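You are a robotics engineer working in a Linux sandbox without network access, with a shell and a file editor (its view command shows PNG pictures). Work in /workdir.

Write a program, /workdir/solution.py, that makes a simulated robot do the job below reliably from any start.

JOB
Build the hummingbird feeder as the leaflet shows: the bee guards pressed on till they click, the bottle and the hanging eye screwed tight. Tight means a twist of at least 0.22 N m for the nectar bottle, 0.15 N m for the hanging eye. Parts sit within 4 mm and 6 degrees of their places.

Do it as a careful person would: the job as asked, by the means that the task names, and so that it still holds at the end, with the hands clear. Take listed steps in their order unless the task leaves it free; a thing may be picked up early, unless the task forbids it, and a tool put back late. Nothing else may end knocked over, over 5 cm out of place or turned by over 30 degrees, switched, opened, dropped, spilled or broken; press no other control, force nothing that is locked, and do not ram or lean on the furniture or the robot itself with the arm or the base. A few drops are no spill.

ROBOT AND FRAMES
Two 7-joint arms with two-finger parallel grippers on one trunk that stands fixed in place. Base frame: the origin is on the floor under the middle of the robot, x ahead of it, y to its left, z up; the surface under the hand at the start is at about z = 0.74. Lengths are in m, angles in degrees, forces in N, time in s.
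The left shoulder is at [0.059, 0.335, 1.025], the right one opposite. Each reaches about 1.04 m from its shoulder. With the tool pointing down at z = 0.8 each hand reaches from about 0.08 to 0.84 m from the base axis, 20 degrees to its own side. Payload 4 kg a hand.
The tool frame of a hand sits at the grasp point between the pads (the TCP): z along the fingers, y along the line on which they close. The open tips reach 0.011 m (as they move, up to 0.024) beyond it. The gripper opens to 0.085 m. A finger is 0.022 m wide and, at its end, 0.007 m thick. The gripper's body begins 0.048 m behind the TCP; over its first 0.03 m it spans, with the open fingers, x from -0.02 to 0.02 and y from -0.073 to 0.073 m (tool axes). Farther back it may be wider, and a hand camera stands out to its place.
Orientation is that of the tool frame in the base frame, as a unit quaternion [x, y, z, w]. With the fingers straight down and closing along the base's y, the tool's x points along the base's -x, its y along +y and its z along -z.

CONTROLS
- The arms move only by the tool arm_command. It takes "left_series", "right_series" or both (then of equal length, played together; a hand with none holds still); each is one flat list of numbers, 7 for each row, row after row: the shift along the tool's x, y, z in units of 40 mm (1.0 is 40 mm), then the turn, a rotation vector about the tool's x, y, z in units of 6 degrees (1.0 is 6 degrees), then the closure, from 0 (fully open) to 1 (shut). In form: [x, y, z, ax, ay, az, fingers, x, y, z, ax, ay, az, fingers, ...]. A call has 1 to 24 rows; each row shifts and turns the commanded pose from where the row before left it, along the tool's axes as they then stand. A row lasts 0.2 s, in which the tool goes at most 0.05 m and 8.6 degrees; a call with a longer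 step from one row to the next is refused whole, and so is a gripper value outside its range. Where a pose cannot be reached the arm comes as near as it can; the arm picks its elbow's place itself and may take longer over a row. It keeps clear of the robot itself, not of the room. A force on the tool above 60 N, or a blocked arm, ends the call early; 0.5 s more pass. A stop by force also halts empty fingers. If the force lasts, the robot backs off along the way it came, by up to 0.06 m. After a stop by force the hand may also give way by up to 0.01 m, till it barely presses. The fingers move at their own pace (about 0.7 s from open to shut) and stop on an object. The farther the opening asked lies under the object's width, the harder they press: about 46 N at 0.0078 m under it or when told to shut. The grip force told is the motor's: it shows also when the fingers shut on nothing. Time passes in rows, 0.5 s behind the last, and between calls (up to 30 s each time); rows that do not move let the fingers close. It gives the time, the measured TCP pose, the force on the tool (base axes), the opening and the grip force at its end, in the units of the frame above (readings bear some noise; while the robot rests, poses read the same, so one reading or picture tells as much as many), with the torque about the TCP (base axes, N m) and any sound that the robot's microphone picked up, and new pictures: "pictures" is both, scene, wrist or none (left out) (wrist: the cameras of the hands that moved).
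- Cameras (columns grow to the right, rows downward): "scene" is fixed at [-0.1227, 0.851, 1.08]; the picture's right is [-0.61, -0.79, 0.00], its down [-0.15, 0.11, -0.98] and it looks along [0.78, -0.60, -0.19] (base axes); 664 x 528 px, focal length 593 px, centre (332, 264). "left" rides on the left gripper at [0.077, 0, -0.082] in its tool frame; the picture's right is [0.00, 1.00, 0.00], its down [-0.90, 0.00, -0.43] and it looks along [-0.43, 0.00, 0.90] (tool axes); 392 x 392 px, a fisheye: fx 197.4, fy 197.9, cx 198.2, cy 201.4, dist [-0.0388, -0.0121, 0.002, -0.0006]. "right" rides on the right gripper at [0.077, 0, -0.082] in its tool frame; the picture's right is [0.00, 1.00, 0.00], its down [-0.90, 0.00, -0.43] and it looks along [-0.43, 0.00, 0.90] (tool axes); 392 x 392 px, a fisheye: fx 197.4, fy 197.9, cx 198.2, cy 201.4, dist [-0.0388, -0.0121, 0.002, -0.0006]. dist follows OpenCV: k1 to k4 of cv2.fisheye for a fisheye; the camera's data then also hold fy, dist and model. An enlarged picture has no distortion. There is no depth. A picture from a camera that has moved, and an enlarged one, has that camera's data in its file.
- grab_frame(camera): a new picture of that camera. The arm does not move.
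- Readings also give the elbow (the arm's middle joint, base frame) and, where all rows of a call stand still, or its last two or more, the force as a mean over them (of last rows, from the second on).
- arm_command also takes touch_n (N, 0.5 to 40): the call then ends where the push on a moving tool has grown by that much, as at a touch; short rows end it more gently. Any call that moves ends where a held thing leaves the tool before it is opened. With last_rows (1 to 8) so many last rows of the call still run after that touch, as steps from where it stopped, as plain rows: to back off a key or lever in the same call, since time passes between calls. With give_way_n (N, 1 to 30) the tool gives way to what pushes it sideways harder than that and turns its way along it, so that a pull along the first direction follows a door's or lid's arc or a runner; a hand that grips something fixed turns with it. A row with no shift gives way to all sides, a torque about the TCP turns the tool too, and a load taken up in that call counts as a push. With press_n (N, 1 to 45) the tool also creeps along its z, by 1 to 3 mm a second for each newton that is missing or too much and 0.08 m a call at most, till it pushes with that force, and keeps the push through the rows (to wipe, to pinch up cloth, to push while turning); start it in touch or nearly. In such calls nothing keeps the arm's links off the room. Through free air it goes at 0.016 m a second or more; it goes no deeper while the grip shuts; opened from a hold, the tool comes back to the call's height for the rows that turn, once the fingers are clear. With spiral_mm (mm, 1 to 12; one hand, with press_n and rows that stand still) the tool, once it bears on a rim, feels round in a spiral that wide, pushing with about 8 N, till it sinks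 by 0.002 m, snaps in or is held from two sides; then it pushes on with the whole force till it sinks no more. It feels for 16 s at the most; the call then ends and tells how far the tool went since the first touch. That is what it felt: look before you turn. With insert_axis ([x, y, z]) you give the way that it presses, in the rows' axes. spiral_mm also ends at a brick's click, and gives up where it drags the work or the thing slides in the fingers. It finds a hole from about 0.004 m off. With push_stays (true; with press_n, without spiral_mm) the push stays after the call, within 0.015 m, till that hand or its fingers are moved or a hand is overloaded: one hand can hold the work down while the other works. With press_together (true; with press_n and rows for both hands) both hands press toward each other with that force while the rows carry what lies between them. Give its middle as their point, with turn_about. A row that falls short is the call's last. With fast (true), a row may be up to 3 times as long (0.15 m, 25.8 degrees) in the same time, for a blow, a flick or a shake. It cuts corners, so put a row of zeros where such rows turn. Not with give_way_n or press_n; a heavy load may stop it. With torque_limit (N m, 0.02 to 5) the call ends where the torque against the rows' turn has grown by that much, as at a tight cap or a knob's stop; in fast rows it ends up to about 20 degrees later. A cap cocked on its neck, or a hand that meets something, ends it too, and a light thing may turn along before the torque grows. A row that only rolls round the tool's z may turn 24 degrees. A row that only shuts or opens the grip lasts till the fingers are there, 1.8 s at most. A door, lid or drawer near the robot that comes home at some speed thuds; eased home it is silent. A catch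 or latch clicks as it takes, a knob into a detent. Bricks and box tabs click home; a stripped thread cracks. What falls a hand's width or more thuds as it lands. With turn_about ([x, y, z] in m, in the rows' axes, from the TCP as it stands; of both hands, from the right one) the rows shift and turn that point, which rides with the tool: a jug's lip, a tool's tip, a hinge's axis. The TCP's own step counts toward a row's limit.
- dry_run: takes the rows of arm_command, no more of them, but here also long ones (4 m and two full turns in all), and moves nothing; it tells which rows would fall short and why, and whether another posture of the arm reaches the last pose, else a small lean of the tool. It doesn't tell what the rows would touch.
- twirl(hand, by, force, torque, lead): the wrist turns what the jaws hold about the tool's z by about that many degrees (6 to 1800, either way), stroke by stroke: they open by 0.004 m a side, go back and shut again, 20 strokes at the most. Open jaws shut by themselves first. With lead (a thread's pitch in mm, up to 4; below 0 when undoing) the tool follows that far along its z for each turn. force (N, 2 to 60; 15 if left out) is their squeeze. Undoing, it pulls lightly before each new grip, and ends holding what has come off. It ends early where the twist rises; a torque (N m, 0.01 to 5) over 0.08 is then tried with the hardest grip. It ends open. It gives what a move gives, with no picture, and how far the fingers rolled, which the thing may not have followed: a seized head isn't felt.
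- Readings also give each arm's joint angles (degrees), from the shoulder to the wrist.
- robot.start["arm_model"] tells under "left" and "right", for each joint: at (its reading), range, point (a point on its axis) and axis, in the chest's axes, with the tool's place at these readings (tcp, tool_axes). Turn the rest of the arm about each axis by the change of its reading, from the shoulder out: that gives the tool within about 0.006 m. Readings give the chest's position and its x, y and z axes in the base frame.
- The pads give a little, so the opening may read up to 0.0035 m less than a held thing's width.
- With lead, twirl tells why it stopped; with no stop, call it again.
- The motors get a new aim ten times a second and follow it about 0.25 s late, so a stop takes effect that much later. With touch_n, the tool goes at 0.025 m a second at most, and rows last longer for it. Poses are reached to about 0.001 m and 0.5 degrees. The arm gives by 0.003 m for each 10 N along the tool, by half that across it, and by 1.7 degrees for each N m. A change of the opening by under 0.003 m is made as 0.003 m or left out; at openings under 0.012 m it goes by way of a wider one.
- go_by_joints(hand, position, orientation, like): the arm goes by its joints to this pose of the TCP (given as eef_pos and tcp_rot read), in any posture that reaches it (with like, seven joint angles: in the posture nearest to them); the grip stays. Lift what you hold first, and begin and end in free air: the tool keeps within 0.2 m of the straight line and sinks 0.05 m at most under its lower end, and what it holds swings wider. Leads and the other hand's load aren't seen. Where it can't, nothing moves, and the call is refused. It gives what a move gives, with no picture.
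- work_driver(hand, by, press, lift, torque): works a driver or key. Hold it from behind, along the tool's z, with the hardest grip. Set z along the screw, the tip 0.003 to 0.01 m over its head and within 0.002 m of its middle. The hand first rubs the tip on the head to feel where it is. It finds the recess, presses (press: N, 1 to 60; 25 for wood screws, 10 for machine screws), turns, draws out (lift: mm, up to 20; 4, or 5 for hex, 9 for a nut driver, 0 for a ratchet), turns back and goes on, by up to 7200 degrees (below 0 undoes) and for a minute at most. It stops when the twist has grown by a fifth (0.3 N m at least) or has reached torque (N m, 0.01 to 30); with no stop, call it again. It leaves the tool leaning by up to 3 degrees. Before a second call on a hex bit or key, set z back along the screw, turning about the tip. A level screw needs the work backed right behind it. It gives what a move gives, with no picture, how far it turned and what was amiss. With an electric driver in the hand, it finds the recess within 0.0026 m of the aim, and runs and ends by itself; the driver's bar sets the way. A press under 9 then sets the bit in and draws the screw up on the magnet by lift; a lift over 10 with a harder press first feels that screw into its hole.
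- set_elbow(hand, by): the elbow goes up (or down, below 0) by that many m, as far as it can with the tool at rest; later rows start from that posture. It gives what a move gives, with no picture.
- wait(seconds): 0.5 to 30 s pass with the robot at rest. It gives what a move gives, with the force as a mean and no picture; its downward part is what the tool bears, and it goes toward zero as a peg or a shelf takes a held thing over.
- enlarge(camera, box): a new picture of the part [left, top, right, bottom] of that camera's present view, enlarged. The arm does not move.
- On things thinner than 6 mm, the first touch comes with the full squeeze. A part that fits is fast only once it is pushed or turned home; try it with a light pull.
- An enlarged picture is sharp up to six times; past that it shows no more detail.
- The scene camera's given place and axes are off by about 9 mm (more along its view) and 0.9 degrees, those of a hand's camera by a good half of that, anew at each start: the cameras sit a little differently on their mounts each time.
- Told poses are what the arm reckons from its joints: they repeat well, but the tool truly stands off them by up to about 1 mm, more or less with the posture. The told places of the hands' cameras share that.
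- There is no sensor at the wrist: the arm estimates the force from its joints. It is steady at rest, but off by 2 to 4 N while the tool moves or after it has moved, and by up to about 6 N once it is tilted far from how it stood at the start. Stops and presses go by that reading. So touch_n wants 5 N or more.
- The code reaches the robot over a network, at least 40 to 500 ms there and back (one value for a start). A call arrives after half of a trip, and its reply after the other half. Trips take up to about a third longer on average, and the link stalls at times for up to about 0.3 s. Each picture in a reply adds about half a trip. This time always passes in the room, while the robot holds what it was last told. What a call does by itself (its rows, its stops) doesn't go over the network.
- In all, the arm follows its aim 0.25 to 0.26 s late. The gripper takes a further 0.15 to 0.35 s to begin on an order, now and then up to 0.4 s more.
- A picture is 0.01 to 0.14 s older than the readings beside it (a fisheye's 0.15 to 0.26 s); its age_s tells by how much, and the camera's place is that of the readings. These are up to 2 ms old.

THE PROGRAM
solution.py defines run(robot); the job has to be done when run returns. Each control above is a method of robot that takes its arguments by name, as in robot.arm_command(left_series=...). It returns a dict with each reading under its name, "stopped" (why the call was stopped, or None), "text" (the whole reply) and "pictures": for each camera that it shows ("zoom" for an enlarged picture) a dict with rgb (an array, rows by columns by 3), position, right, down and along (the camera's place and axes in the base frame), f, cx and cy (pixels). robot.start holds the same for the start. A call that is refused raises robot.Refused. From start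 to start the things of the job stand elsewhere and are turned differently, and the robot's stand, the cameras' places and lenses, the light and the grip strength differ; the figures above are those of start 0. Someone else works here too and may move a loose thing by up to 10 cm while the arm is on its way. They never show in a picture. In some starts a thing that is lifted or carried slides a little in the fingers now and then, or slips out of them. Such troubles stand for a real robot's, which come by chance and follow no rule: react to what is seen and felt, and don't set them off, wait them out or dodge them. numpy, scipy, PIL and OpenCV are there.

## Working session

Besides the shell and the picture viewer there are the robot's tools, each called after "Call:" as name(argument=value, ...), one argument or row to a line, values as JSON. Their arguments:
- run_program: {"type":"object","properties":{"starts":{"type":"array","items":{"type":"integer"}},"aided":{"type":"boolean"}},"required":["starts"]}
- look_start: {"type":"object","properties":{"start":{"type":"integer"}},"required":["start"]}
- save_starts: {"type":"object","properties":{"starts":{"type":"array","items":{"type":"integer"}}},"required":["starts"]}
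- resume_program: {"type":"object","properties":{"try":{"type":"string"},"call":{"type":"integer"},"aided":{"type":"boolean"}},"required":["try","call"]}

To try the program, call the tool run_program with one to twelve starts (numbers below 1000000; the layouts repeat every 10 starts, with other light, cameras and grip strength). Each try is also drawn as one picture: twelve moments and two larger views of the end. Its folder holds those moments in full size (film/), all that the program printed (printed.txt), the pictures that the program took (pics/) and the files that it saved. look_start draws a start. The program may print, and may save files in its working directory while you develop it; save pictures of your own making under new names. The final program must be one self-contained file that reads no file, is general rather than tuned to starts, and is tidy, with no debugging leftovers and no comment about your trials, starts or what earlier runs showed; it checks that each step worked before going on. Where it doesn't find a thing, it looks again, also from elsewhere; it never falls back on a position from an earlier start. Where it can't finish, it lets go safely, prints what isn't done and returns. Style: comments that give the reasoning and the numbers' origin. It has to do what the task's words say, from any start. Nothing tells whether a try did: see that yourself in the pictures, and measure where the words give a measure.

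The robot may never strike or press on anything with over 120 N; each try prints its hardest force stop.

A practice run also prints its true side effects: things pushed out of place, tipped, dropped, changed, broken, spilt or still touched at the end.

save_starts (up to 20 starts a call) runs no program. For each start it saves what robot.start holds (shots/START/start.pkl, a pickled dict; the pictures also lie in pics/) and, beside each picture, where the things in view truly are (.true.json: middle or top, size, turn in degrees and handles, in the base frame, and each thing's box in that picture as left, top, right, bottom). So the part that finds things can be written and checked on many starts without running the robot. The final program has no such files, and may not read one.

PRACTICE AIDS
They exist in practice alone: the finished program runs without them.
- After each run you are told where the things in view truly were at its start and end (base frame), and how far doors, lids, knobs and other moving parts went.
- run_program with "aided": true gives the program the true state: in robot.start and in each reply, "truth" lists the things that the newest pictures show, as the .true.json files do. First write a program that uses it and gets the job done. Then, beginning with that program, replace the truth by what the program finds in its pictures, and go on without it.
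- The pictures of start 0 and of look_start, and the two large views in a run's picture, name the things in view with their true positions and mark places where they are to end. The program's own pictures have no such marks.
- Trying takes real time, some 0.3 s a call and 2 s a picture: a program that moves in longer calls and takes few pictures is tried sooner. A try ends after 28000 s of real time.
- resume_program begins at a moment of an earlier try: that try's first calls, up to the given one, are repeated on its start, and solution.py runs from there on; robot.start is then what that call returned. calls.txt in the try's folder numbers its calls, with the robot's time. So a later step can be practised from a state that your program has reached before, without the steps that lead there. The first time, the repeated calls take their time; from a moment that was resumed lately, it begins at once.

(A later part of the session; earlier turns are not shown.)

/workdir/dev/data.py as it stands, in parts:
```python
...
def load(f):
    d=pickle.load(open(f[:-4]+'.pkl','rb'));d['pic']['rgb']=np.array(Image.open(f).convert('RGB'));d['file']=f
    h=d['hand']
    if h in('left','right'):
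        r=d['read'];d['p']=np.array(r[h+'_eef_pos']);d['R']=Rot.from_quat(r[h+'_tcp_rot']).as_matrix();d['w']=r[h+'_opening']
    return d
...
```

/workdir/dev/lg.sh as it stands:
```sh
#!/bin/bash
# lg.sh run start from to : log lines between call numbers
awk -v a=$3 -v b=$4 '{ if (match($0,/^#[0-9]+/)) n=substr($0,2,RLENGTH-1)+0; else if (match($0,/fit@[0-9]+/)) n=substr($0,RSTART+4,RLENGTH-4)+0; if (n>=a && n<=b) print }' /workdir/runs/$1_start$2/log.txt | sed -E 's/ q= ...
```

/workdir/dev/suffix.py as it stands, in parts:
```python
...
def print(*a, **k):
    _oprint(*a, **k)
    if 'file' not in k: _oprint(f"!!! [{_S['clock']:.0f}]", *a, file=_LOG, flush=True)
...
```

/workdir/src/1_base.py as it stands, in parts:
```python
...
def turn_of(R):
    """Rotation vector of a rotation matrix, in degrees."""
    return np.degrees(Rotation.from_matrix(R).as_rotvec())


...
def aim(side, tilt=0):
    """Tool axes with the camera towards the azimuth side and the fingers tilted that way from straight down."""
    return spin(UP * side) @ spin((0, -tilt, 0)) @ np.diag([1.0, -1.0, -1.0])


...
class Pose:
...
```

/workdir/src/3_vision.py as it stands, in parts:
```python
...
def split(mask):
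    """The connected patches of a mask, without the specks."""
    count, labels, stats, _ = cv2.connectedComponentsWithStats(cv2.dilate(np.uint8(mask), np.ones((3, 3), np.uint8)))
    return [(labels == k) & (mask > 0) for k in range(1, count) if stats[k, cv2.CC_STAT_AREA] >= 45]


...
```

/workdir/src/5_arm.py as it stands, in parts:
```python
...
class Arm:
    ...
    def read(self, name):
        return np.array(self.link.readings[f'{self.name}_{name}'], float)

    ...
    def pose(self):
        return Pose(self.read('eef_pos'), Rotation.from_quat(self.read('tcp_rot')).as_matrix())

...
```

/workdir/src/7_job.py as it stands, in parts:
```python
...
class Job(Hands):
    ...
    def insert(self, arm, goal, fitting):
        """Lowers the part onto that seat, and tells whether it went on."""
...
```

```bash
cd /workdir; dev/lg.sh 015 80 172 192 200 | head -22; echo ...; dev/lg.sh 015 80 335 425 230 | grep -E "plan|PARTS|!!!|===|GUARD" | head -24
```

```text
#172 [288] insert>glide l n=4 p=707.1,221.5,829.3 yaw=-52 tilt=28.0 F=2.0,-2.7,0.7 Tz=-0.07 w=30.4 gf=18  
#173 [289] insert>glide l n=2 p=706.1,222.1,827.3 yaw=-52 tilt=28.1 F=1.3,-2.2,1.7 Tz=-0.04 w=30.4 gf=18  
#174 [291] insert>glide l n=2 p=706.9,221.6,826.2 yaw=-52 tilt=28.1 F=1.0,-3.0,0.7 Tz=0.02 w=30.4 gf=18  
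#175 [292] insert>feel l n=8 p=707.2,221.7,821.9 yaw=-52 tilt=28.1 F=2.1,-2.9,0.0 Tz=-0.03 w=30.4 gf=19 TOUCH 
#176 [295] insert>feel l n=7 p=707.1,220.8,800.5 yaw=-52 tilt=28.1 F=2.4,-4.2,1.9 Tz=0.15 w=30.4 gf=18 TOUCH 
#177 [296] let_go>relax l n=1 p=707.2,220.9,800.5 yaw=-52 tilt=28.1 F=2.5,-4.5,1.2 Tz=0.15 w=30.4 gf=18  
#178 [298] let_go>grip l n=1 p=707.2,220.9,800.5 yaw=-52 tilt=28.1 F=2.6,-4.5,1.2 Tz=0.16 w=37.6 gf=0  
#179 [299] let_go>glide l n=2 p=706.8,220.6,840.5 yaw=-52 tilt=28.0 F=1.3,-1.4,-0.3 Tz=-0.10 w=37.6 gf=0  
   fit@180 locate RING s=0.99 n=164 c=697.3,260.8,754.5 lean=0 yaw=-69.5 moved=0.4,-0.0,0.0 fish TRUE d=0.3,0.8,-0.5 z=0.755 tilt=0 dyaw=1
   fit@181 check FLOWER s=0.86 n=224 c=711.7,215.6,777.0 lean=0 yaw=1.5 moved=-0.3,-0.9,0.0 TRUE d=0.7,0.6,0.0 z=0.777 tilt=0 dyaw=0
=== fit_flower after call 181 at 299 s
   plan l flower at 693,-177,747 style=(36, 0, 1) side=-52 cost=0.80 -> seat 659,286,770
#183 [305] take>GO l n=12 p=687.4,-171.8,829.0 yaw=-52 tilt=35.8 F=1.8,-1.1,0.1 Tz=-0.18 w=44.9 gf=0  
   fit@185 identify FLOWER s=0.95 n=202 c=691.5,-178.0,747.0 lean=0 yaw=-32.3 moved=-1.6,-0.8,0.0 TRUE d=0.5,0.0,0.0 z=0.747 tilt=0 dyaw=1
   plan l flower at 691,-178,747 style=(36, 0, 1) side=-50 cost=0.40 -> seat 659,286,770
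#186 [310] take>close>feel l n=13 p=686.5,-171.7,769.2 yaw=-51 tilt=35.7 F=2.0,-1.7,0.6 Tz=-0.05 w=44.9 gf=0  
#187 [312] take>close>grip l n=1 p=686.5,-172.0,769.2 yaw=-50 tilt=35.8 F=3.3,-1.7,1.2 Tz=-0.18 w=27.7 gf=0  
!!! [312] flower: the fingers missed the flower
#188 [313] recover>free>let_go>relax l n=1 p=686.5,-172.0,769.2 yaw=-50 tilt=35.8 F=3.3,-1.7,1.2 Tz=-0.17 w=27.7 gf=0  
#189 [314] recover>free>let_go>grip l n=1 p=686.5,-172.0,769.2 yaw=-50 tilt=35.8 F=3.3,-1.7,1.2 Tz=-0.17 w=44.9 gf=0  
#190 [316] recover>free>let_go>glide l n=2 p=687.2,-171.6,809.6 yaw=-50 tilt=35.9 F=2.0,-3.0,0.0 Tz=-0.13 w=44.9 gf=0  
#192 [318] recover>overlook>GO l n=6 p=611.3,-111.4,910.3 yaw=-39 tilt=45.0 F=2.2,-2.4,0.2 Tz=0.02 w=44.9 gf=0  
...
=== fit_guard after call 346 at 554 s
   plan r bee guard at 498,55,748 style=(45, 0, 1) side=64 cost=0.40 -> table 
   plan r hanging eye at 638,-54,747 style=(57, 0, 1) side=37 cost=1.40 -> table 595,-25,740
   plan r hanging eye at 638,-54,747 style=(57, 0, 1) side=37 cost=0.99 -> table 595,-25,740
   plan r bee guard at 498,55,748 style=(45, 0, 1) side=64 cost=0.40 -> table 
   plan r hanging eye at 595,-25,761 style=(32, 0, 1) side=10 cost=1.45 -> table 595,35,740
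   plan r hanging eye at 595,-25,761 style=(32, 0, 0) side=9 cost=1.05 -> table 595,35,740
   plan r bee guard at 498,55,748 style=(45, 0, 1) side=64 cost=0.40 -> table 
   plan r hanging eye at 595,35,761 style=(32, 0, 0) side=20 cost=0.74 -> table 595,-25,740
   plan r hanging eye at 596,35,761 style=(32, 0, 0) side=20 cost=0.74 -> table 595,-25,740
   plan r bee guard at 498,55,748 style=(45, 0, 1) side=64 cost=0.40 -> table 
   plan r hanging eye at 595,-25,761 style=(32, 0, 0) side=20 cost=1.45 -> table 595,35,740
   plan r hanging eye at 595,-24,761 style=(32, 0, 0) side=21 cost=1.05 -> table 595,35,740
   plan r bee guard at 498,55,748 style=(45, 0, 1) side=64 cost=0.40 -> table 
   plan r hanging eye at 595,35,761 style=(32, 0, 0) side=20 cost=1.14 -> table 595,-25,740
   plan r hanging eye at 595,35,761 style=(32, 0, 0) side=20 cost=0.74 -> table 595,-25,740
   plan r bee guard at 498,55,748 style=(45, 0, 1) side=64 cost=0.40 -> table 
   plan r hanging eye at 595,-25,761 style=(32, 0, 0) side=20 cost=1.05 -> table 595,35,740
   plan r hanging eye at 595,-25,761 style=(32, 0, 0) side=21 cost=1.05 -> table 595,35,740
!!! [705] bee guard: it cannot be brought to the feeder
   PARTS 16 bot(565,665) moa(707,78) eye(595,35) gua(498,55/155)
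=== fit_guard after call 426 at 715 s
   plan r bee guard at 498,55,748 style=(45, 0, 1) side=64 cost=0.40 -> table 
   plan r hanging eye at 595,35,761 style=(32, 0, 0) side=22 cost=1.22 -> table 595,-25,740
```

```bash
cd /workdir; awk '/^#(46[0-9]|47[0-9]|48[0-9]|49[0-7]) .* q=/' runs/015_start79/log.txt | sed -E 's/F=.* q=/q=/; s/step>|fit_eye>|screw_on>|put_on>|fetch>//g' | cut -c1-170; grep -E "plan . hanging" runs/015_start79/log.txt; echo; grep -h -c "jump" runs/01[235]_start*/log.txt | sort | uniq -c; grep -E "DRY" runs/01[235]_start*/log.txt | grep -v -E "015_start7[69]" | sed -E 's/runs.//; s/.log.txt//; s/step>|fit_[a-z]+>//g; s/\(1 is at the shoulder\)//; s/would fall short: row [0-9, ]+//' | cut -c1-210 | head -40
```

```text
#461 [564] take>close>feel r n=13 p=507.9,-32.3,764.1 yaw=47 tilt=-0.3 q=14,56,-36,85,38,52,-15  
#462 [566] take>close>grip r n=1 p=508.2,-32.2,764.8 yaw=47 tilt=-0.3 q=14,56,-36,85,38,52,-15  
#464 [569] set_down>travel>go>glide r n=14 p=591.2,-19.2,779.6 yaw=120 tilt=-0.0 q=10,67,-51,65,50,70,61  
#465 [571] set_down>feel r n=5 p=592.3,-19.7,764.6 yaw=120 tilt=-0.5 q=10,68,-50,65,51,68,61 TOUCH 
#466 [572] set_down>let_go>relax r n=1 p=593.0,-20.6,764.6 yaw=120 tilt=-0.5 q=10,68,-50,65,51,68,61  
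#467 [573] set_down>let_go>grip r n=1 p=593.0,-20.7,764.6 yaw=120 tilt=-0.5 q=10,68,-50,65,51,68,61  
#468 [574] set_down>let_go>glide r n=2 p=593.2,-19.8,804.7 yaw=120 tilt=-0.5 q=10,65,-51,64,49,72,62  
#470 [579] take>travel>park>go>glide r n=21 p=400.2,-560.2,1001.4 yaw=-20 tilt=0.0 q=-58,20,-33,95,11,69,3  
#472 [585] take>travel>go>glide l n=17 p=585.0,-9.8,822.6 yaw=-60 tilt=56.8 q=-26,85,-76,112,-42,-29,121  
#475 [587] take>close>travel>go>glide l n=2 p=586.1,-10.7,823.0 yaw=-57 tilt=57.3 q=-25,88,-78,114,-37,-37,117  
#476 [590] take>close>feel l n=13 p=587.4,-10.6,762.3 yaw=-56 tilt=57.2 q=-25,96,-75,112,-29,-38,118  
#477 [591] take>close>grip l n=1 p=586.6,-10.0,762.5 yaw=-56 tilt=56.9 q=-24,96,-75,112,-29,-38,117  
#479 [597] set_down>travel>go>glide l n=24 p=618.5,414.6,836.7 yaw=100 tilt=-47.9 q=-58,83,-79,68,-148,-71,83  
#480 [598] set_down>travel>go>glide l n=2 p=619.2,414.0,790.6 yaw=100 tilt=-47.9 q=-58,87,-77,68,-146,-69,85  
#481 [600] set_down>feel l n=5 p=621.6,414.5,776.7 yaw=100 tilt=-48.0 q=-58,89,-77,67,-145,-68,86 TOUCH 
#482 [600] set_down>let_go>relax l n=1 p=621.5,414.5,776.7 yaw=100 tilt=-48.0 q=-58,89,-77,67,-145,-68,86  
#483 [602] set_down>let_go>grip l n=1 p=621.5,414.5,776.7 yaw=100 tilt=-48.0 q=-58,89,-77,67,-145,-68,86  
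#484 [603] set_down>let_go>glide l n=2 p=615.0,449.5,808.6 yaw=100 tilt=-48.0 q=-59,86,-79,64,-147,-74,87  
#486 [607] take>travel>go>glide l n=16 p=626.2,394.9,842.3 yaw=10 tilt=-0.1 q=-37,69,-76,74,-114,-83,136  
#489 [609] take>close>travel>go>glide l n=2 p=623.6,396.3,841.9 yaw=13 tilt=-0.1 q=-37,69,-76,75,-115,-83,133  
#490 [612] take>close>feel l n=13 p=624.5,396.6,782.1 yaw=13 tilt=0.3 q=-37,73,-72,78,-111,-77,131  
#491 [613] take>close>grip l n=1 p=624.5,396.6,782.2 yaw=13 tilt=0.2 q=-37,73,-72,78,-111,-77,131  
#494 [616] line_up>travel>go>glide l n=11 p=459.4,329.9,1049.4 yaw=0 tilt=10.3 q=-56,43,-104,99,-130,-86,130  
#497 [618] recover>free>set_down>travel>go>glide l n=3 p=460.7,330.8,1049.8 yaw=-0 tilt=9.9 q=-56,44,-104,99,-130,-87,130  
   plan r hanging eye at 505,-38,747 style=(0, 0, 0) side=48 cost=5.64 -> table 605,-43,753
   plan r hanging eye at 504,-37,747 style=(0, 0, 0) side=47 cost=5.25 -> table 605,-43,753
   plan l hanging eye at 595,-25,747 style=(57, 0, 1) side=-60 cost=1.34 -> table 625,395,740
   plan l hanging eye at 597,-25,747 style=(57, 0, 1) side=-56 cost=0.94 -> table 625,395,740
   plan l hanging eye at 625,395,761 style=(0, 0, 0) side=10 cost=1.28 -> seat 705,199,911
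   plan l hanging eye at 624,396,761 style=(0, 0, 0) side=13 cost=0.88 -> seat 705,199,911

      1 10
     26 2
      2 3
      2 4
      1 7
012_start53:#613 screw_on>draw_near>travel>go>reaches DRY 'left hand (row 13: joint 7 at its end ; short by 0.003 m and 7.0 degrees; another posture of the arm reaches the last pose)'
013_start63:#264 put_on>fetch>relocate>take>travel>go>reaches DRY 'right hand (row 18: joint 7 at its end ; short by 0.027 m and 1.0 degrees; another posture of the arm reaches the last pose)'
```

```bash
cd /workdir; export OMP_NUM_THREADS=1 OPENBLAS_NUM_THREADS=1; cat > dev/fk.py <<'E'
import sys,pickle,glob,re; sys.path[:0]=['/workdir/dev']
import numpy as np
from scipy.spatial.transform import Rotation as Ro
S=pickle.load(open(sorted(glob.glob('/workdir/shots/*/start.pkl'))[0],'rb')); AM=S['arm_model']; CH=np.array([0,0,1.025])
def joints(h):
    m=AM[h]; return m['joints'] if 'joints' in m else m
def fk(h,q):
    m=AM[h]; J=joints(h); P=[np.array(j['point'],float) for j in J]; A=[np.array(j['axis'],float) for j in J]; t=np.array(m['tcp'],float); T=np.array(m['tool_axes'],float)
    for k in range(7):
        R=Ro.from_rotvec(A[k]*np.radians(q[k]-J[k]['at'])).as_matrix(); o=P[k].copy()
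        for i in range(k+1,7): P[i]=o+R@(P[i]-o); A[i]=R@A[i]
        t=o+R@(t-o); T=T@R.T
    return t+CH,T,[p+CH for p in P]
def swivel(h,q):
    t,T,P=fk(h,q); s,e,w=P[1],P[3],P[5]; u=(w-s)/np.linalg.norm(w-s); v=e-s-u*((e-s)@u); up=np.array([0,0,1.])-u*u[2]
    return np.degrees(np.arctan2(np.cross(up,v)@u,up@v))*(-1 if h=='left' else 1),e
if __name__=='__main__':
    print([ (j['range']) for j in joints('left')]); print(fk('left',[-56,43,-104,99,-130,-86,130])[0])
    import collections
    for h in 'lr':
      D=collections.defaultdict(list);flip=[]
      for f in sorted(glob.glob('/workdir/runs/01[35]_start*/log.txt')):
        for l in open(f):
            m=re.match(r'#(\d+) \[\d+\] (?:step>)?(\w+)\S* '+h+r' n=.* q=(\S+)',l)
            if m and ('go>glide' in l):
                q=np.array(m[3].split(','),float); sw,e=swivel('left' if h=='l' else 'right',q); D[m[2]].append((sw,e[2],q[5],abs(q[4])))
                if abs(q[4])>95: flip.append((f.split('/')[3][-2:],m[1],m[3]))
      for k,v in D.items():
        v=np.array(v); print(h,k,len(v),'swivel',np.percentile(v[:,0],[0,5,50,95,100]).round(),'elbow z min',v[:,1].min().round(2),'j6',np.percentile(v[:,2],[0,5,50]).round(),'j5 max',v[:,3].max())
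      print(len(flip),sorted({x[0] for x in flip}),flip[:8])
E
python3 dev/fk.py; awk '/^#(4[3-7][0-9]) .*go>glide l.* q=/' runs/015_start79/log.txt | sed -E 's/F=.* q=/q=/; s/step>|screw_on>|put_on>|fetch>//g' | cut -c1-170
```

```text
#436 [533] fit_moat>take>travel>go>glide l n=9 p=522.6,207.3,827.9 yaw=-45 tilt=28.0 q=-12,34,-21,121,-53,9,93  
#442 [541] fit_moat>line_up>travel>go>glide l n=11 p=688.0,241.3,958.1 yaw=-69 tilt=28.1 q=-7,42,-4,68,-27,63,84  
#452 [551] fit_moat>let_go>glide l n=2 p=703.1,205.1,959.4 yaw=-69 tilt=28.2 q=-3,44,-4,64,-26,63,79  
#456 [556] fit_eye>take>travel>park>go>glide l n=15 p=399.3,560.1,1000.3 yaw=20 tilt=-0.2 q=-12,17,29,96,-9,69,24  
#472 [585] fit_eye>take>travel>go>glide l n=17 p=585.0,-9.8,822.6 yaw=-60 tilt=56.8 q=-26,85,-76,112,-42,-29,121  
#475 [587] fit_eye>take>close>travel>go>glide l n=2 p=586.1,-10.7,823.0 yaw=-57 tilt=57.3 q=-25,88,-78,114,-37,-37,117  
#479 [597] fit_eye>set_down>travel>go>glide l n=24 p=618.5,414.6,836.7 yaw=100 tilt=-47.9 q=-58,83,-79,68,-148,-71,83  Traceback (most recent call last):
  File "/workdir/dev/fk.py", line 18, in <module>
    print([ (j['range']) for j in joints('left')]); print(fk('left',[-56,43,-104,99,-130,-86,130])[0])
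             ~^^^^^^^^^
TypeError: string indices must be integers, not 'str'
```

```bash
cd /workdir; export OMP_NUM_THREADS=1 OPENBLAS_NUM_THREADS=1; python3 - <<'E'
import pickle,glob
S=pickle.load(open(sorted(glob.glob('/workdir/shots/*/start.pkl'))[0],'rb'));print(S['arm_model']['left'])
E
```

```text
{'at': [-8.94, 29.57, -43.89, 79.13, 20.39, 79.23, 145.06], 'range': [[-175.0, 175.0], [-126.0, 126.0], [-175.0, 175.0], [2.0, 145.0], [-175.0, 175.0], [-117.0, 117.0], [-175.0, 175.0]], 'point': [[0.06, 0.33, -0.1284], [0.0592, 0.3353, 0.0], [0.1607, 0.3577, 0.183], [0.2602, 0.3687, 0.3681], [0.4251, 0.2463, 0.3317], [0.5103, 0.1866, 0.3121], [0.5105, 0.1863, 0.1446]], 'axis': [[0.0, 0.0, -1.0], [-0.1553, 0.9879, 0.0], [0.4875, 0.0767, 0.8698], [0.4837, 0.8056, -0.3421], [0.8058, -0.5625, -0.1853], [0.5725, 0.8199, 0.0002], [0.0015, -0.0008, -1.0]], 'slides': [False, False, False, False, False, False, False], 'tcp': [0.5107, 0.1862, 0.0026], 'tool_axes': [[-1.0, -0.0003, -0.0015], [-0.0003, 1.0, -0.0008], [0.0015, -0.0008, -1.0]]}
```

```bash
cd /workdir; export OMP_NUM_THREADS=1 OPENBLAS_NUM_THREADS=1; sed -i "s/    m=AM\[h\]; return m\['joints'\] if 'joints' in m else m/    m=AM[h]; return [{k:m[k][i] for k in ('at','range','point','axis')} for i in range(7)]/" dev/fk.py; python3 dev/fk.py
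```

```text
[[-175.0, 175.0], [-126.0, 126.0], [-175.0, 175.0], [2.0, 145.0], [-175.0, 175.0], [-117.0, 117.0], [-175.0, 175.0]]
[0.46200481 0.32817368 1.05252924]
l begin 157 swivel [-0.  1.  9. 45. 48.] elbow z min 1.22 j6 [40. 44. 52.] j5 max 49.0
l fit_ring 269 swivel [-17.  -3.  13.  57.  68.] elbow z min 1.1 j6 [-9. 20. 57.] j5 max 78.0
l fit_gasket 178 swivel [-26.  -3.  14.  32.  74.] elbow z min 1.08 j6 [-25.  16.  62.] j5 max 71.0
l fit_flower 372 swivel [-37. -14.  16.  56.  76.] elbow z min 1.08 j6 [-11.   3.  39.] j5 max 89.0
l fit_guard 346 swivel [-19. -10.  19.  54.  74.] elbow z min 1.13 j6 [-15.  -7.  25.] j5 max 75.0
l recover 131 swivel [-61. -26.  14.  45.  64.] elbow z min 1.21 j6 [-87.   5.  51.] j5 max 130.0
l fit_bottle 167 swivel [-48. -40.  12.  60. 114.] elbow z min 0.78 j6 [-39.  15.  70.] j5 max 69.0
l fit_moat 59 swivel [-46. -38. -13.  13.  14.] elbow z min 1.17 j6 [ 4.  8. 48.] j5 max 66.0
l fit_eye 169 swivel [-85. -71. -25.  66.  81.] elbow z min 1.03 j6 [-86. -37.  73.] j5 max 171.0
l go 23 swivel [-32. -22. -15.  34.  73.] elbow z min 1.28 j6 [-95.  68.  69.] j5 max 126.0
28 ['61', '64', '65', '71', '72', '73', '74', '75', '79'] [('61', '538', '29,53,15,106,-124,51,150'), ('61', '541', '27,53,15,104,-118,52,148'), ('64', '477', '22,50,8,114,-125,51,159'), ('65', '445', '73,60,50,122,-166,46,127'), ('65', '448', '83,65,56,120,-171,34,116'), ('65', '475', '40,61,66,119,-113,82,130'), ('65', '481', '75,69,65,117,-133,30,74'), ('65', '485', '80,66,67,122,-132,30,74')]
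r begin 161 swivel [-3.  1. 31. 42. 44.] elbow z min 1.23 j6 [39. 46. 65.] j5 max 50.0
r fit_flower 58 swivel [-16. -16.  15.  39.  56.] elbow z min 1.17 j6 [-14.  -9.  52.] j5 max 88.0
r fit_guard 143 swivel [-45. -19.  -1.  27.  65.] elbow z min 1.1 j6 [-42.  -2.  16.] j5 max 53.0
r fit_bottle 93 swivel [-56.   9.  30. 101. 114.] elbow z min 0.81 j6 [-71. -53.  45.] j5 max 59.0
r fit_moat 19 swivel [-10.  -8.  12.  31.  43.] elbow z min 1.37 j6 [68. 68. 69.] j5 max 35.0
r fit_eye 103 swivel [-55. -38.  32.  64.  91.] elbow z min 1.01 j6 [-73. -70.  50.] j5 max 114.0
r go 16 swivel [ 3.  3. 14. 31. 32.] elbow z min 1.4 j6 [67. 68. 69.] j5 max 27.0
r fit_ring 120 swivel [-12.   9.  24.  51.  81.] elbow z min 1.07 j6 [-5. 31. 56.] j5 max 59.0
r recover 62 swivel [-37.  -5.  18.  35.  36.] elbow z min 1.16 j6 [-77.  14.  69.] j5 max 150.0
r fit_gasket 167 swivel [-47. -17.  10.  59.  91.] elbow z min 1.04 j6 [-73.   7.  36.] j5 max 150.0
8 ['63', '73'] [('63', '244', '3,45,-31,107,101,6,-74'), ('63', '247', '31,40,10,101,127,-19,-112'), ('63', '251', '69,57,52,99,119,-26,-170'), ('63', '255', '72,58,59,98,117,-32,-168'), ('63', '257', '15,30,76,97,150,-77,-134'), ('63', '266', '67,24,95,102,150,-73,-146'), ('73', '501', '8,51,-33,105,114,46,-127'), ('73', '504', '9,52,-33,104,110,48,-126')]
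```

```bash
cd /workdir; export OMP_NUM_THREADS=1 OPENBLAS_NUM_THREADS=1; cat > /tmp/t8.py <<'E'
import sys; sys.path.insert(0,'/workdir/dev')
from fk import *
from scipy.optimize import least_squares
exec(''.join(open(f).read() for f in sorted(glob.glob('/workdir/src/[1]_*.py'))))
lo,hi=np.array(AM['left']['range']).T
def ik(pose,q0,w=0.0005):
    def f(q):
        t,T,_=fk('left',q); return np.r_[(t-pose.p)*100,turn_of(T.T@pose.R.T),(q-q0)*w*10]
    r=least_squares(f,np.clip(q0,lo+1,hi-1),bounds=(lo,hi)); return r.x,np.abs(f(r.x)[:6]).max()
def dev(qa,qb):
    P=np.array([fk('left',qa+(qb-qa)*s)[0] for s in np.linspace(0,1,30)]); a,b=P[0],P[-1]; u=np.clip((P-a)@(b-a)/max((b-a)@(b-a),1e-9),0,1)
    return np.linalg.norm(P-a-u[:,None]*(b-a),axis=1).max(),min(a[2],b[2])-P[:,2].min()
hub=Pose(np.array([0.46,0.33,1.05]),aim(0,10)); rng=np.random.default_rng(0); Q=[]
while len(Q)<40:
    q,e=ik(hub,rng.uniform(lo,hi)*[0.6,1,0.8,1,1,1,1]+[0,0,0,0,0,0,0])
    if e<0.3 and q[1]>0 and abs(swivel('left',q)[0])<115: Q.append(q)
for tilt,p in ((74,(0.71,0.33,1.26)),(60,(0.68,0.33,1.2)),(50,(0.65,0.33,1.15)),(74,(0.8,0.33,1.15))):
    qs,e=ik(Pose(np.array(p),aim(0,tilt)),np.array([0,20,0,90,0,5,0.]))
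    D=np.array([dev(q,qs) for q in Q]); print(tilt,qs.round(),e.round(2),'dev',np.percentile(D[:,0],[50,90,100]).round(2),'sink',D[:,1].max().round(2),'fail',((D[:,0]>0.2)|(D[:,1]>0.05)).sum())
qs,e=ik(Pose(np.array((0.71,0.33,1.26)),aim(0,74)),np.array([0,20,0,90,0,5,0.]))
D=np.array([[*dev(q,q*[1,1,1,1,1,0,1]),*dev(q*[1,1,1,1,1,0,1],qs)] for q in Q]); print('two step',D.max(0).round(2),np.percentile(D,90,axis=0).round(2))
print('flipped',sum(abs(q[4])>90 for q in Q))
# low elbows
for f in sorted(glob.glob('/workdir/runs/01[235]_start*/log.txt')):
    low=[]
    for l in open(f):
        m=re.match(r'#(\d+) \[\d+\] (\S+) ([lr]) n=.* q=(\S+)',l)
        if m:
            sw,e=swivel('left' if m[3]=='l' else 'right',np.array(m[4].split(','),float))
            if e[2]<0.88: low.append((e[2].round(2),e[0].round(2),e[1].round(2),m[1],m[3],m[2].split('>')[-3:]))
    if low: print(f.split('/')[3],*min(low))
E
python3 /tmp/t8.py
```

```text
74 [ -1.   7.  -1. 101.   0.  -2.  -0.] 0.0 dev [0.11 0.18 0.23] sink 0.12 fail 3
60 [-1.  7. -1. 99. -0. 14.  1.] 0.0 dev [0.1  0.19 0.2 ] sink 0.12 fail 4
50 [ -1.   7.  -0. 100.  -0.  23.   0.] 0.0 dev [0.11 0.22 0.22] sink 0.12 fail 10
74 [ -0.  25.  -0.  98.   0. -17.  -0.] 0.0 dev [0.08 0.22 0.29] sink 0.16 fail 10
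two step [0.15 0.   0.36 0.17] [0.15 0.   0.36 0.16]
flipped 16
013_start67 0.8 0.34 -0.55 394 r ['fetch', 'set_down', 'feel']
015_start71 0.78 -0.02 0.67 586 l ['set_down', 'let_go', 'glide']
015_start77 0.8 0.34 -0.55 409 r ['fetch', 'set_down', 'feel']
```

```bash
cd /workdir; ls; wc -l src/*; cat dev/build.sh; cat src/1_base.py
```

```text
__pycache__
bak
dev
mont.py
pics
runs
shots
solution.py
src
start0
truth.py
  114 src/1_base.py
  135 src/2_shapes.py
  313 src/3_vision.py
  292 src/4_room.py
  210 src/5_arm.py
  269 src/6_plan.py
  652 src/7_job.py
 1985 total
#!/bin/bash
cd /workdir; cat src/[1-7]_*.py > solution.py; [ "$1" != final ] && cat dev/suffix.py $2 >> solution.py; python3 -m py_compile solution.py && wc -l solution.py
"""Builds the hummingbird feeder in the leaflet's order.

The hand cameras find each part by its colour and fit its outline to it. The
part in the fingers and the place it goes to are measured in the same picture,
and every step is checked by eye or by feel before the next one begins.
Lengths are in m and angles in degrees, unless marked as mm.
"""
from contextlib import suppress
from dataclasses import dataclass, field
from functools import cached_property, lru_cache
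from itertools import product

import cv2
import numpy as np
from scipy.spatial.transform import Rotation

MM = 1e-3
UP = np.array([0.0, 0.0, 1.0])
FLAT = np.array([1.0, 1.0, 0.0])


class Trouble(Exception):
    """A step did not go as planned; the job looks again and retries it."""


# ---------------------------------------------------------------- geometry

def spin(vector):
    """Rotation matrix of a rotation vector in degrees."""
    return cv2.Rodrigues(np.radians(np.asarray(vector, float)))[0]


def turn_of(R):
    """Rotation vector of a rotation matrix, in degrees."""
    return np.degrees(Rotation.from_matrix(R).as_rotvec())


def level(azimuth):
    """The level unit vector with that azimuth."""
    return np.array([np.cos(np.radians(azimuth)), np.sin(np.radians(azimuth)), 0.0])


def azimuth(vector):
    return np.degrees(np.arctan2(vector[1], vector[0]))


def nearest(angle, to, period=360):
    """The angle plus that multiple of the period which brings it nearest to another."""
    return to + (angle - to + period / 2) % period - period / 2


def aim(side, tilt=0):
    """Tool axes with the camera towards the azimuth side and the fingers tilted that way from straight down."""
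    return spin(UP * side) @ spin((0, -tilt, 0)) @ np.diag([1.0, -1.0, -1.0])


def swing(start, end):
    """The smallest rotation that takes one direction into another, as a rotation vector."""
    pivot = np.cross(start, end)
    sine = np.linalg.norm(pivot)
    return pivot * np.degrees(np.arctan2(sine, start @ end)) / max(sine, 1e-9)


def apart(a, b):
    """Distance as seen from above."""
    return float(np.hypot(a[0] - b[0], a[1] - b[1]))


def ramp(value, low, high):
    return np.clip((value - low) / (high - low), 0, 1)


@dataclass
class Pose:
    p: np.ndarray
    R: np.ndarray = field(default_factory=lambda: np.eye(3))

    def __matmul__(self, other):
        return Pose(self.p + self.R @ other.p, self.R @ other.R)

    def __add__(self, shift):
        return Pose(self.p + shift, self.R)

    def __call__(self, points):
        return np.asarray(points) @ self.R.T + self.p

    def inverse(self):
        return Pose(-self.R.T @ self.p, self.R.T)

    def nudged(self, step):
        """Shifted by step[:3] and turned about its own origin by step[3:6], both in base axes."""
        return Pose(self.p + step[:3], spin(step[3:6]) @ self.R)

    def turned(self, vector, about):
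        """Turned by that rotation vector about a point, both in the base frame."""
        return Pose(about + spin(vector) @ (self.p - about), spin(vector) @ self.R)

    def near(self, other, distance, angle):
        return np.linalg.norm(self.p - other.p) < distance and np.linalg.norm(turn_of(self.R.T @ other.R)) < angle

    @property
    def axis(self):
        return self.R[:, 2]

    @property
    def lean(self):
        """Angle between its z and the vertical."""
        return float(np.degrees(np.arccos(np.clip(self.R[2, 2], -1, 1))))

    @property
    def yaw(self):
        return azimuth(self.R[:, 0])
```

```bash
cd /workdir; cat src/4_room.py
```

```text
# ------------------------------------------------------ parts on the table

@dataclass(frozen=True)
class Grip:
    """One way to hold a part, in mm."""
    at: float           # height on the part's axis at which the pads bear
    depth: float        # how far under that point their lowest corner goes
    width: float        # the opening on the part
    wide: float         # the opening that goes round it
    tight: float        # the opening asked to hold it
    aside: float = 0    # a ring is taken by its wall, this far from its axis
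    first: float = 0    # the camera stands at this angle to the part's x ...
    step: float = 15    # ... plus a multiple of this
    tilts: tuple = (28, 36, 20, 10, 0)   # best first: at 28 the camera looks straight down on the part's place
    banks: tuple = (0,)   # the hand may lean this far sideways round a lying part, to reach farther
    give: float = 4     # the opening may read this much under the width, as the pads or the part give


@dataclass(frozen=True)
class Fitting:
    """How a part goes on the feeder, in mm; the heights are those of its foot over the table."""
    spigot: Shape       # what it goes over
    top: float          # the top of that
    entered: float      # under this height it has gone over it, and does not stand on its rim
    seat: float
    clear: float        # it is measured at this height ...
    short: float        # ... and this far short of its place, so that the camera sees both
    release: float      # the opening that lets go of it without touching its neighbours
    pace: float = 4     # it is lowered by this much a row; a narrow hole wants time to centre it


@dataclass(eq=False)
class Kind:
    name: str
    shape: Shape
    colour: str         # the patch of colour by which it is found
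    count: int
    leans: tuple        # the leans at which it comes to rest, the likeliest first
    fitting: Fitting = None
    upright: Grip = None
    lying: tuple = ()     # best first
    anchor: Grip = None   # holds the whole feeder by it, from the side
    carry: Grip = None    # takes the place of the upright grip for a move across the table
    fill: float = 0.7     # at least this share of its outline shows its colour

    def face(self, pose):
        """What can be seen of it clearly from above at that pose."""
        if self.shape is EYE and abs((pose.p[2] - TABLE) / MM - self.fitting.seat) < 5:
            return CROWN
        return CAP if self.shape is BOTTLE and pose.lean < 20 else self.shape


# Hollow plastic and rubber are squeezed by 2 to 3 mm, solid parts as hard as the hand can.
BASE_KIND = Kind('feeder base', BASE, 'red', 1, (0,), anchor=Grip(46, 5, 26, 34, 20, tilts=(20, 10, 28, 36)))
RING_KIND = Kind('perch ring', RING, 'green', 1, (0,), Fitting(POSTS, 30, 12, 8, 62, 0, 20),
                 Grip(8, 5, 7.6, 22, 0, 97.8, 18, 36, (0, 10, 20, 28)), fill=0.25)
# Taken by its wall the gasket stays round, but it hugs the inner finger until the neck strips it off.
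GASKET_KIND = Kind('gasket', GASKET, 'black', 1, (0,), Fitting(NECK, 50, 56, 30, 64, 30, 23),
                   Grip(6, 3.8, 10.5, 20, 4.5, 13.9, tilts=(0,)), carry=Grip(6, 3.3, 39.8, 50, 17, tilts=(0,), give=23))
FLOWER_KIND = Kind('flower', FLOWER, 'white', 5, (0, 180, 60), Fitting(POST, 54, 34, 30, 63, 22, 38),
                   Grip(12, 8, 31, 45, 28, 0, 18, 36), (Grip(12, 8, 31, 45, 28),))
GUARD_KIND = Kind('bee guard', GUARD, 'yellow', 5, (0, 90, 180, 155), Fitting(POST, 54, 48.5, 44.5, 63, 22, 25, 2.5),
                  Grip(9, 6.3, 15.2, 30, 0), (Grip(11, 6.5, 15.2, 30, 0),),
                  Grip(6.2, 4.2, 15.2, 28, 0, tilts=(70, 60)))
BOTTLE_KIND = Kind('nectar bottle', BOTTLE, 'clear', 1, (90, 0), Fitting(NECK, 50, 46, 36, 70, 50, 72),
                   Grip(100, 10, 58, 78, 0, tilts=(0,)),
                   (Grip(80, 17, 58, 80, 0), Grip(80, 9, 58, 74, 0, banks=(0, 20, -20))),
                   Grip(48, 4.4, 58, 78, 0, tilts=(80, 70, 60)))
MOAT_KIND = Kind('ant moat', MOAT, 'red', 1, (0, 180, 85), Fitting(STUD, 181, 155, 151, 190, 40, 70),
                 Grip(15, 10, 53, 70, 50), (Grip(13, 10, 53, 70, 50),))
EYE_KIND = Kind('hanging eye', EYE, 'yellow', 1, (105, 0), Fitting(STUD, 181, 177, 171, 190, 20, 42, 2.5),
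                Grip(28, 10, 5.2, 24, 0, 0, 90, 180, (0,)),
                (Grip(28, 5.4, 29.9, 48, 26), Grip(4.6, 2, 21.2, 29, 0, banks=(22, -22))))
KINDS = [BOTTLE_KIND, BASE_KIND, RING_KIND, MOAT_KIND, EYE_KIND, GUARD_KIND, FLOWER_KIND, GASKET_KIND]


@dataclass(eq=False)
class Part:
    kind: Kind
    pose: Pose
    sharpness: float = 0   # pixels per metre in the picture that gave its pose
    seat: Pose = None      # its pose on the base, once it is there
    wound: float = 0       # how far it has been screwed on
    done: bool = False     # checked, and clicked or tight if it has to be

    @property
    def middle(self):
        return self.pose(self.kind.shape.middle)

    @property
    def points(self):
        return self.pose(self.kind.shape.corners)

    @property
    def floor(self):
        return self.points[:, 2].min()

    def mask(self, view, margin=0.0):
        """Where it shows in that view, with a margin round it."""
        grow = 1 + int(margin * view.scale(self.middle)) if margin else 0
        return view.paint(self.kind.shape.pieces, self.pose, grow) > 0

    def whole(self, view):
        return view.sees(view.project(self.points)).all()


def hollow(view, pose):
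    """Whether a guard at that pose shows the hole in its foot, which is half as bright as its closed top."""
    middle, rim = (np.median(pick(view.smooth[..., 1], view.project(pose(lathe([(r, 14.5)]))))) for r in (2, 5.5))
    return middle < 0.7 * rim


def identify(view, kind, pixel, floor, reach, best=Fit(None)):
    """Fits that kind of part round that pixel, in whichever of its resting poses suits best."""
    shape = kind.shape
    for lean in kind.leans:
        if best.support > 0.75:
            break
        guess = shape.resting(view.meet(pixel, shape.resting(UP, floor, lean)(shape.middle)[2]), floor, lean)
        found = fit(view, kind.face(guess), guess, reach, range(0, 360, 15) if lean % 180 else shape.turns)
        if shape is GUARD and lean == 0 and hollow(view, found.pose):
            continue
        if found.support > best.support + 0.08:   # an unlikelier pose has to be clearly better
            best = found
    return best


class Room:
    """The table as the cameras saw it: its top, the leaflet and the parts."""
    CELL, CORNER, CELLS = 0.0025, np.array([0.25, -0.7]), np.array([380, 660])

    def __init__(self):
        self.forget()

    def forget(self):
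        self.parts = []
        self.wood = np.zeros(self.CELLS // 4, bool)
        self.paper = np.zeros(self.CELLS // 4, bool)
        self.top = np.zeros(self.CELLS, np.uint8)
        self.fixed = np.full(self.CELLS, TABLE, np.float32)

    def loose(self, kind=None):
        return [part for part in self.parts if part.seat is None and kind in (None, part.kind)]

    def mounted(self, *kinds):
        return [part for part in self.parts if part.seat is not None and part.kind in kinds]

    def wants(self, kind):
        return sum(part.done for part in self.mounted(kind)) < kind.count

    def one(self, kind):
        """The best-seen part of that kind, if there is any."""
        found = [part for part in self.parts if part.kind is kind]
        return max(found, key=lambda part: (part.seat is not None, part.sharpness), default=None)

    def cells(self, points):
        index = np.clip(((points[..., :2] - self.CORNER) / self.CELL).astype(int), 0, self.CELLS - 1)
        return index[..., 0], index[..., 1]

    def grid(self, every):
        """The middles of squares that many cells wide, on the table."""
        xs, ys = (self.CORNER[k] + self.CELL * every * (np.arange(self.CELLS[k] // every) + 0.5) for k in (0, 1))
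        return np.stack(np.meshgrid(xs, ys, [TABLE], indexing='ij'), axis=-1)[:, :, 0]

    def chart(self, view):
        """Adds a view from high up to the map of the table top and the leaflet."""
        pixels = view.project(self.grid(4))
        seen = view.sees(pixels)
        self.wood |= seen & (pick(view.tint('wood'), pixels) > 0.5)
        self.paper |= seen & (pick(view.tint('white'), pixels) > 0.85) & (pick(view.smooth[..., 1], pixels) > 100)
        solid = cv2.morphologyEx(self.wood.astype(np.uint8), cv2.MORPH_OPEN, np.ones((3, 3), np.uint8))
        top = np.zeros_like(solid)
        if solid.any():
            cv2.fillConvexPoly(top, cv2.convexHull(cv2.findNonZero(solid)), 1)
        # The leaflet is the one white thing wider than 19 cm. It is 0.26 m high and leans back at 60 to 65 degrees.
        paper = cv2.morphologyEx((self.paper & ~self.wood).astype(np.uint8), cv2.MORPH_CLOSE, np.ones((3, 3), np.uint8))
        paper = np.maximum.accumulate(cv2.morphologyEx(paper & top, cv2.MORPH_OPEN, np.ones((3, 19), np.uint8)), axis=0)
        height = np.minimum(2.2 * 4 * self.CELL * np.cumsum(paper, axis=0), 0.28)
        self.fixed = (TABLE + np.kron(height, np.ones((4, 4)))).astype(np.float32)
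        self.top = np.kron(top, np.ones((4, 4), np.uint8))

    def relief(self, margin, parts):
        """Height of the leaflet and of these parts over each cell, spread sideways by the margin."""
        heights = self.fixed.copy()
        solids = [part.pose(solid) for part in parts for solid in part.kind.shape.pieces]
        for solid in sorted(solids, key=lambda corners: corners[:, 2].max()):
            hull = cv2.convexHull(((solid[:, 1::-1] - self.CORNER[::-1]) / self.CELL * 8 - 4).astype(np.int32))
            cv2.fillConvexPoly(heights, hull, float(solid[:, 2].max()) + 2 * MM, shift=3)
        width = 2 * int(round(margin / self.CELL)) + 1
        return cv2.dilate(heights, cv2.getStructuringElement(cv2.MORPH_ELLIPSE, (width, width)))

    def headroom(self, relief, points):
        """How far the points stay above the relief."""
        return float((points[:, 2] - relief[self.cells(points)]).min())

    def others(self, *parts):
        return [part for part in self.parts if part not in parts]

    def move_base(self, pose):
        self.one(BASE_KIND).pose = pose
        for part in self.parts:
            if part.seat is not None:
                part.pose = pose @ part.seat

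    def notice(self, view):
        """Brings the list of loose parts up to date from that view."""
        wood = view.tint('wood') > 0.5
        bare = wood & (view.tint('black') < 0)
        for part in self.loose():
            if view.scale(part.middle) > 600 and part.whole(view) and bare[part.mask(view, 0.006)].mean() > 0.96:
                self.parts.remove(part)   # it is no longer where it was
        for colour in dict.fromkeys(kind.colour for kind in KINDS):
            for patch in view.patches(colour):
                if self.explains(view, patch, colour):
                    continue
                self.add(view, self.recognise(view, patch, colour, wood))
                # Parts that touch show as one patch, so what the known ones leave of it is tried by itself.
                rest = patch.copy()
                for part in self.around(view, patch, colour):
                    rest &= ~part.mask(view, 0.001)
                for piece in split(rest) if rest.sum() < 0.9 * patch.sum() else ():
                    self.add(view, self.recognise(view, piece, colour, wood))

    def around(self, view, patch, colour):
        """The known parts near the patch that can show its colour. Gloss looks clear, and the bottle has all colours."""
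        pixel = np.argwhere(patch).mean(axis=0)[::-1]
        return [part for part in self.parts
                if (colour in part.kind.shape.solids or colour == 'clear' or part.kind is BOTTLE_KIND)
                and np.linalg.norm(view.project(part.middle) - pixel) < 2 * part.kind.shape.radius * view.scale(part.middle)]

    def explains(self, view, patch, colour):
        """Whether a known part covers the patch, and another look at it would tell nothing new."""
        for part in self.around(view, patch, colour):
            sharper = part.kind.colour == colour and view.scale(part.middle) > 1.4 * part.sharpness and part.whole(view)
            if (part.seat is not None or not sharper) and part.mask(view, 0.003)[patch].mean() > 0.85:
                return True
        return False

    def recognise(self, view, patch, colour, wood):
        """The part that shows as that patch, if any."""
        hull = cv2.convexHull(cv2.findNonZero(patch.astype(np.uint8)))
        filled = cv2.fillConvexPoly(np.zeros(patch.shape, np.uint8), hull, 1)
        pixel = np.argwhere(filled).mean(axis=0)[::-1]
        base, floor = self.one(BASE_KIND), TABLE
        if base and colour in ('white', 'yellow', 'black'):
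            if apart(view.meet(pixel, TABLE + DECK + 0.006), base.pose.p) < DECK_RADIUS:
                floor += DECK
        place = view.meet(pixel, floor + 0.01)
        scale = view.scale(place)
        # Wood round the patch tells a part from its picture on the leaflet and from things on the floor.
        border = (cv2.dilate(filled, np.ones((11, 11), np.uint8)) > filled) & (view.hidden == 0)
        if floor == TABLE and (not border.any() or wood[border].mean() < 0.25 or self.fixed[self.cells(place)] > 0.8):
            return None
        best, best_score = None, 0.33
        for kind in KINDS:
            # Under 14 pixels across, a guard cannot be told from the eye's nut.
            if kind.colour != colour or 2 * kind.shape.radius * scale < 14 or scale < 280:
                continue
            nominal = view.paint(kind.shape.pieces, kind.shape.resting(place, floor, kind.leans[0])).sum()
            if not 0.4 < filled.sum() / max(nominal, 1) < 2.6:
                continue
            found = identify(view, kind, pixel, floor, 0.3 * kind.shape.radius + 0.002)
            if found.pose and view.sees(view.project(found.pose(kind.shape.corners))).mean() > 0.7:
                covered = view.paint(kind.shape.pieces, found.pose, 1)[patch].mean()
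                shown = (view.tint(colour) > 0.35) & (view.hidden == 0)
                coloured = shown[view.paint(kind.shape.solids[colour], found.pose) > 0].mean()
                if kind.face(found.pose) is CAP:   # from above, only the stud tells it from a glossy moat
                    coloured *= view.tint('yellow')[view.paint(BOTTLE.solids['yellow'], found.pose, 2) > 0].max() > 0.5
                score = found.support * covered ** 2 * min(1, coloured / kind.fill) ** 2
                if score > best_score:
                    best, best_score = Part(kind, found.pose, scale), score
        return best

    def add(self, view, new):
        """Enters a sighting, as the part that was known at that place if there is one."""
        if new is None or len(self.mounted(new.kind)) == new.kind.count:
            return
        for part in self.parts:
            if part.kind is new.kind and apart(part.middle, new.middle) < max(0.012, 0.6 * new.kind.shape.radius):
                better = new.sharpness > 0.7 * part.sharpness or apart(part.middle, new.middle) > 0.008
                if better and part.seat is None:
                    part.pose, part.sharpness = new.pose, new.sharpness
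                return
        # A piece of a part can pass for a smaller one, as the eye's nut does for a guard.
        for part in self.loose():
            small, large = sorted((part, new), key=lambda one: one.kind.shape.radius)
            if part.kind.colour == new.kind.colour and pick(large.mask(view), view.project(small.middle)):
                if small is new:
                    return
                self.parts.remove(part)
        self.parts.append(new)
```

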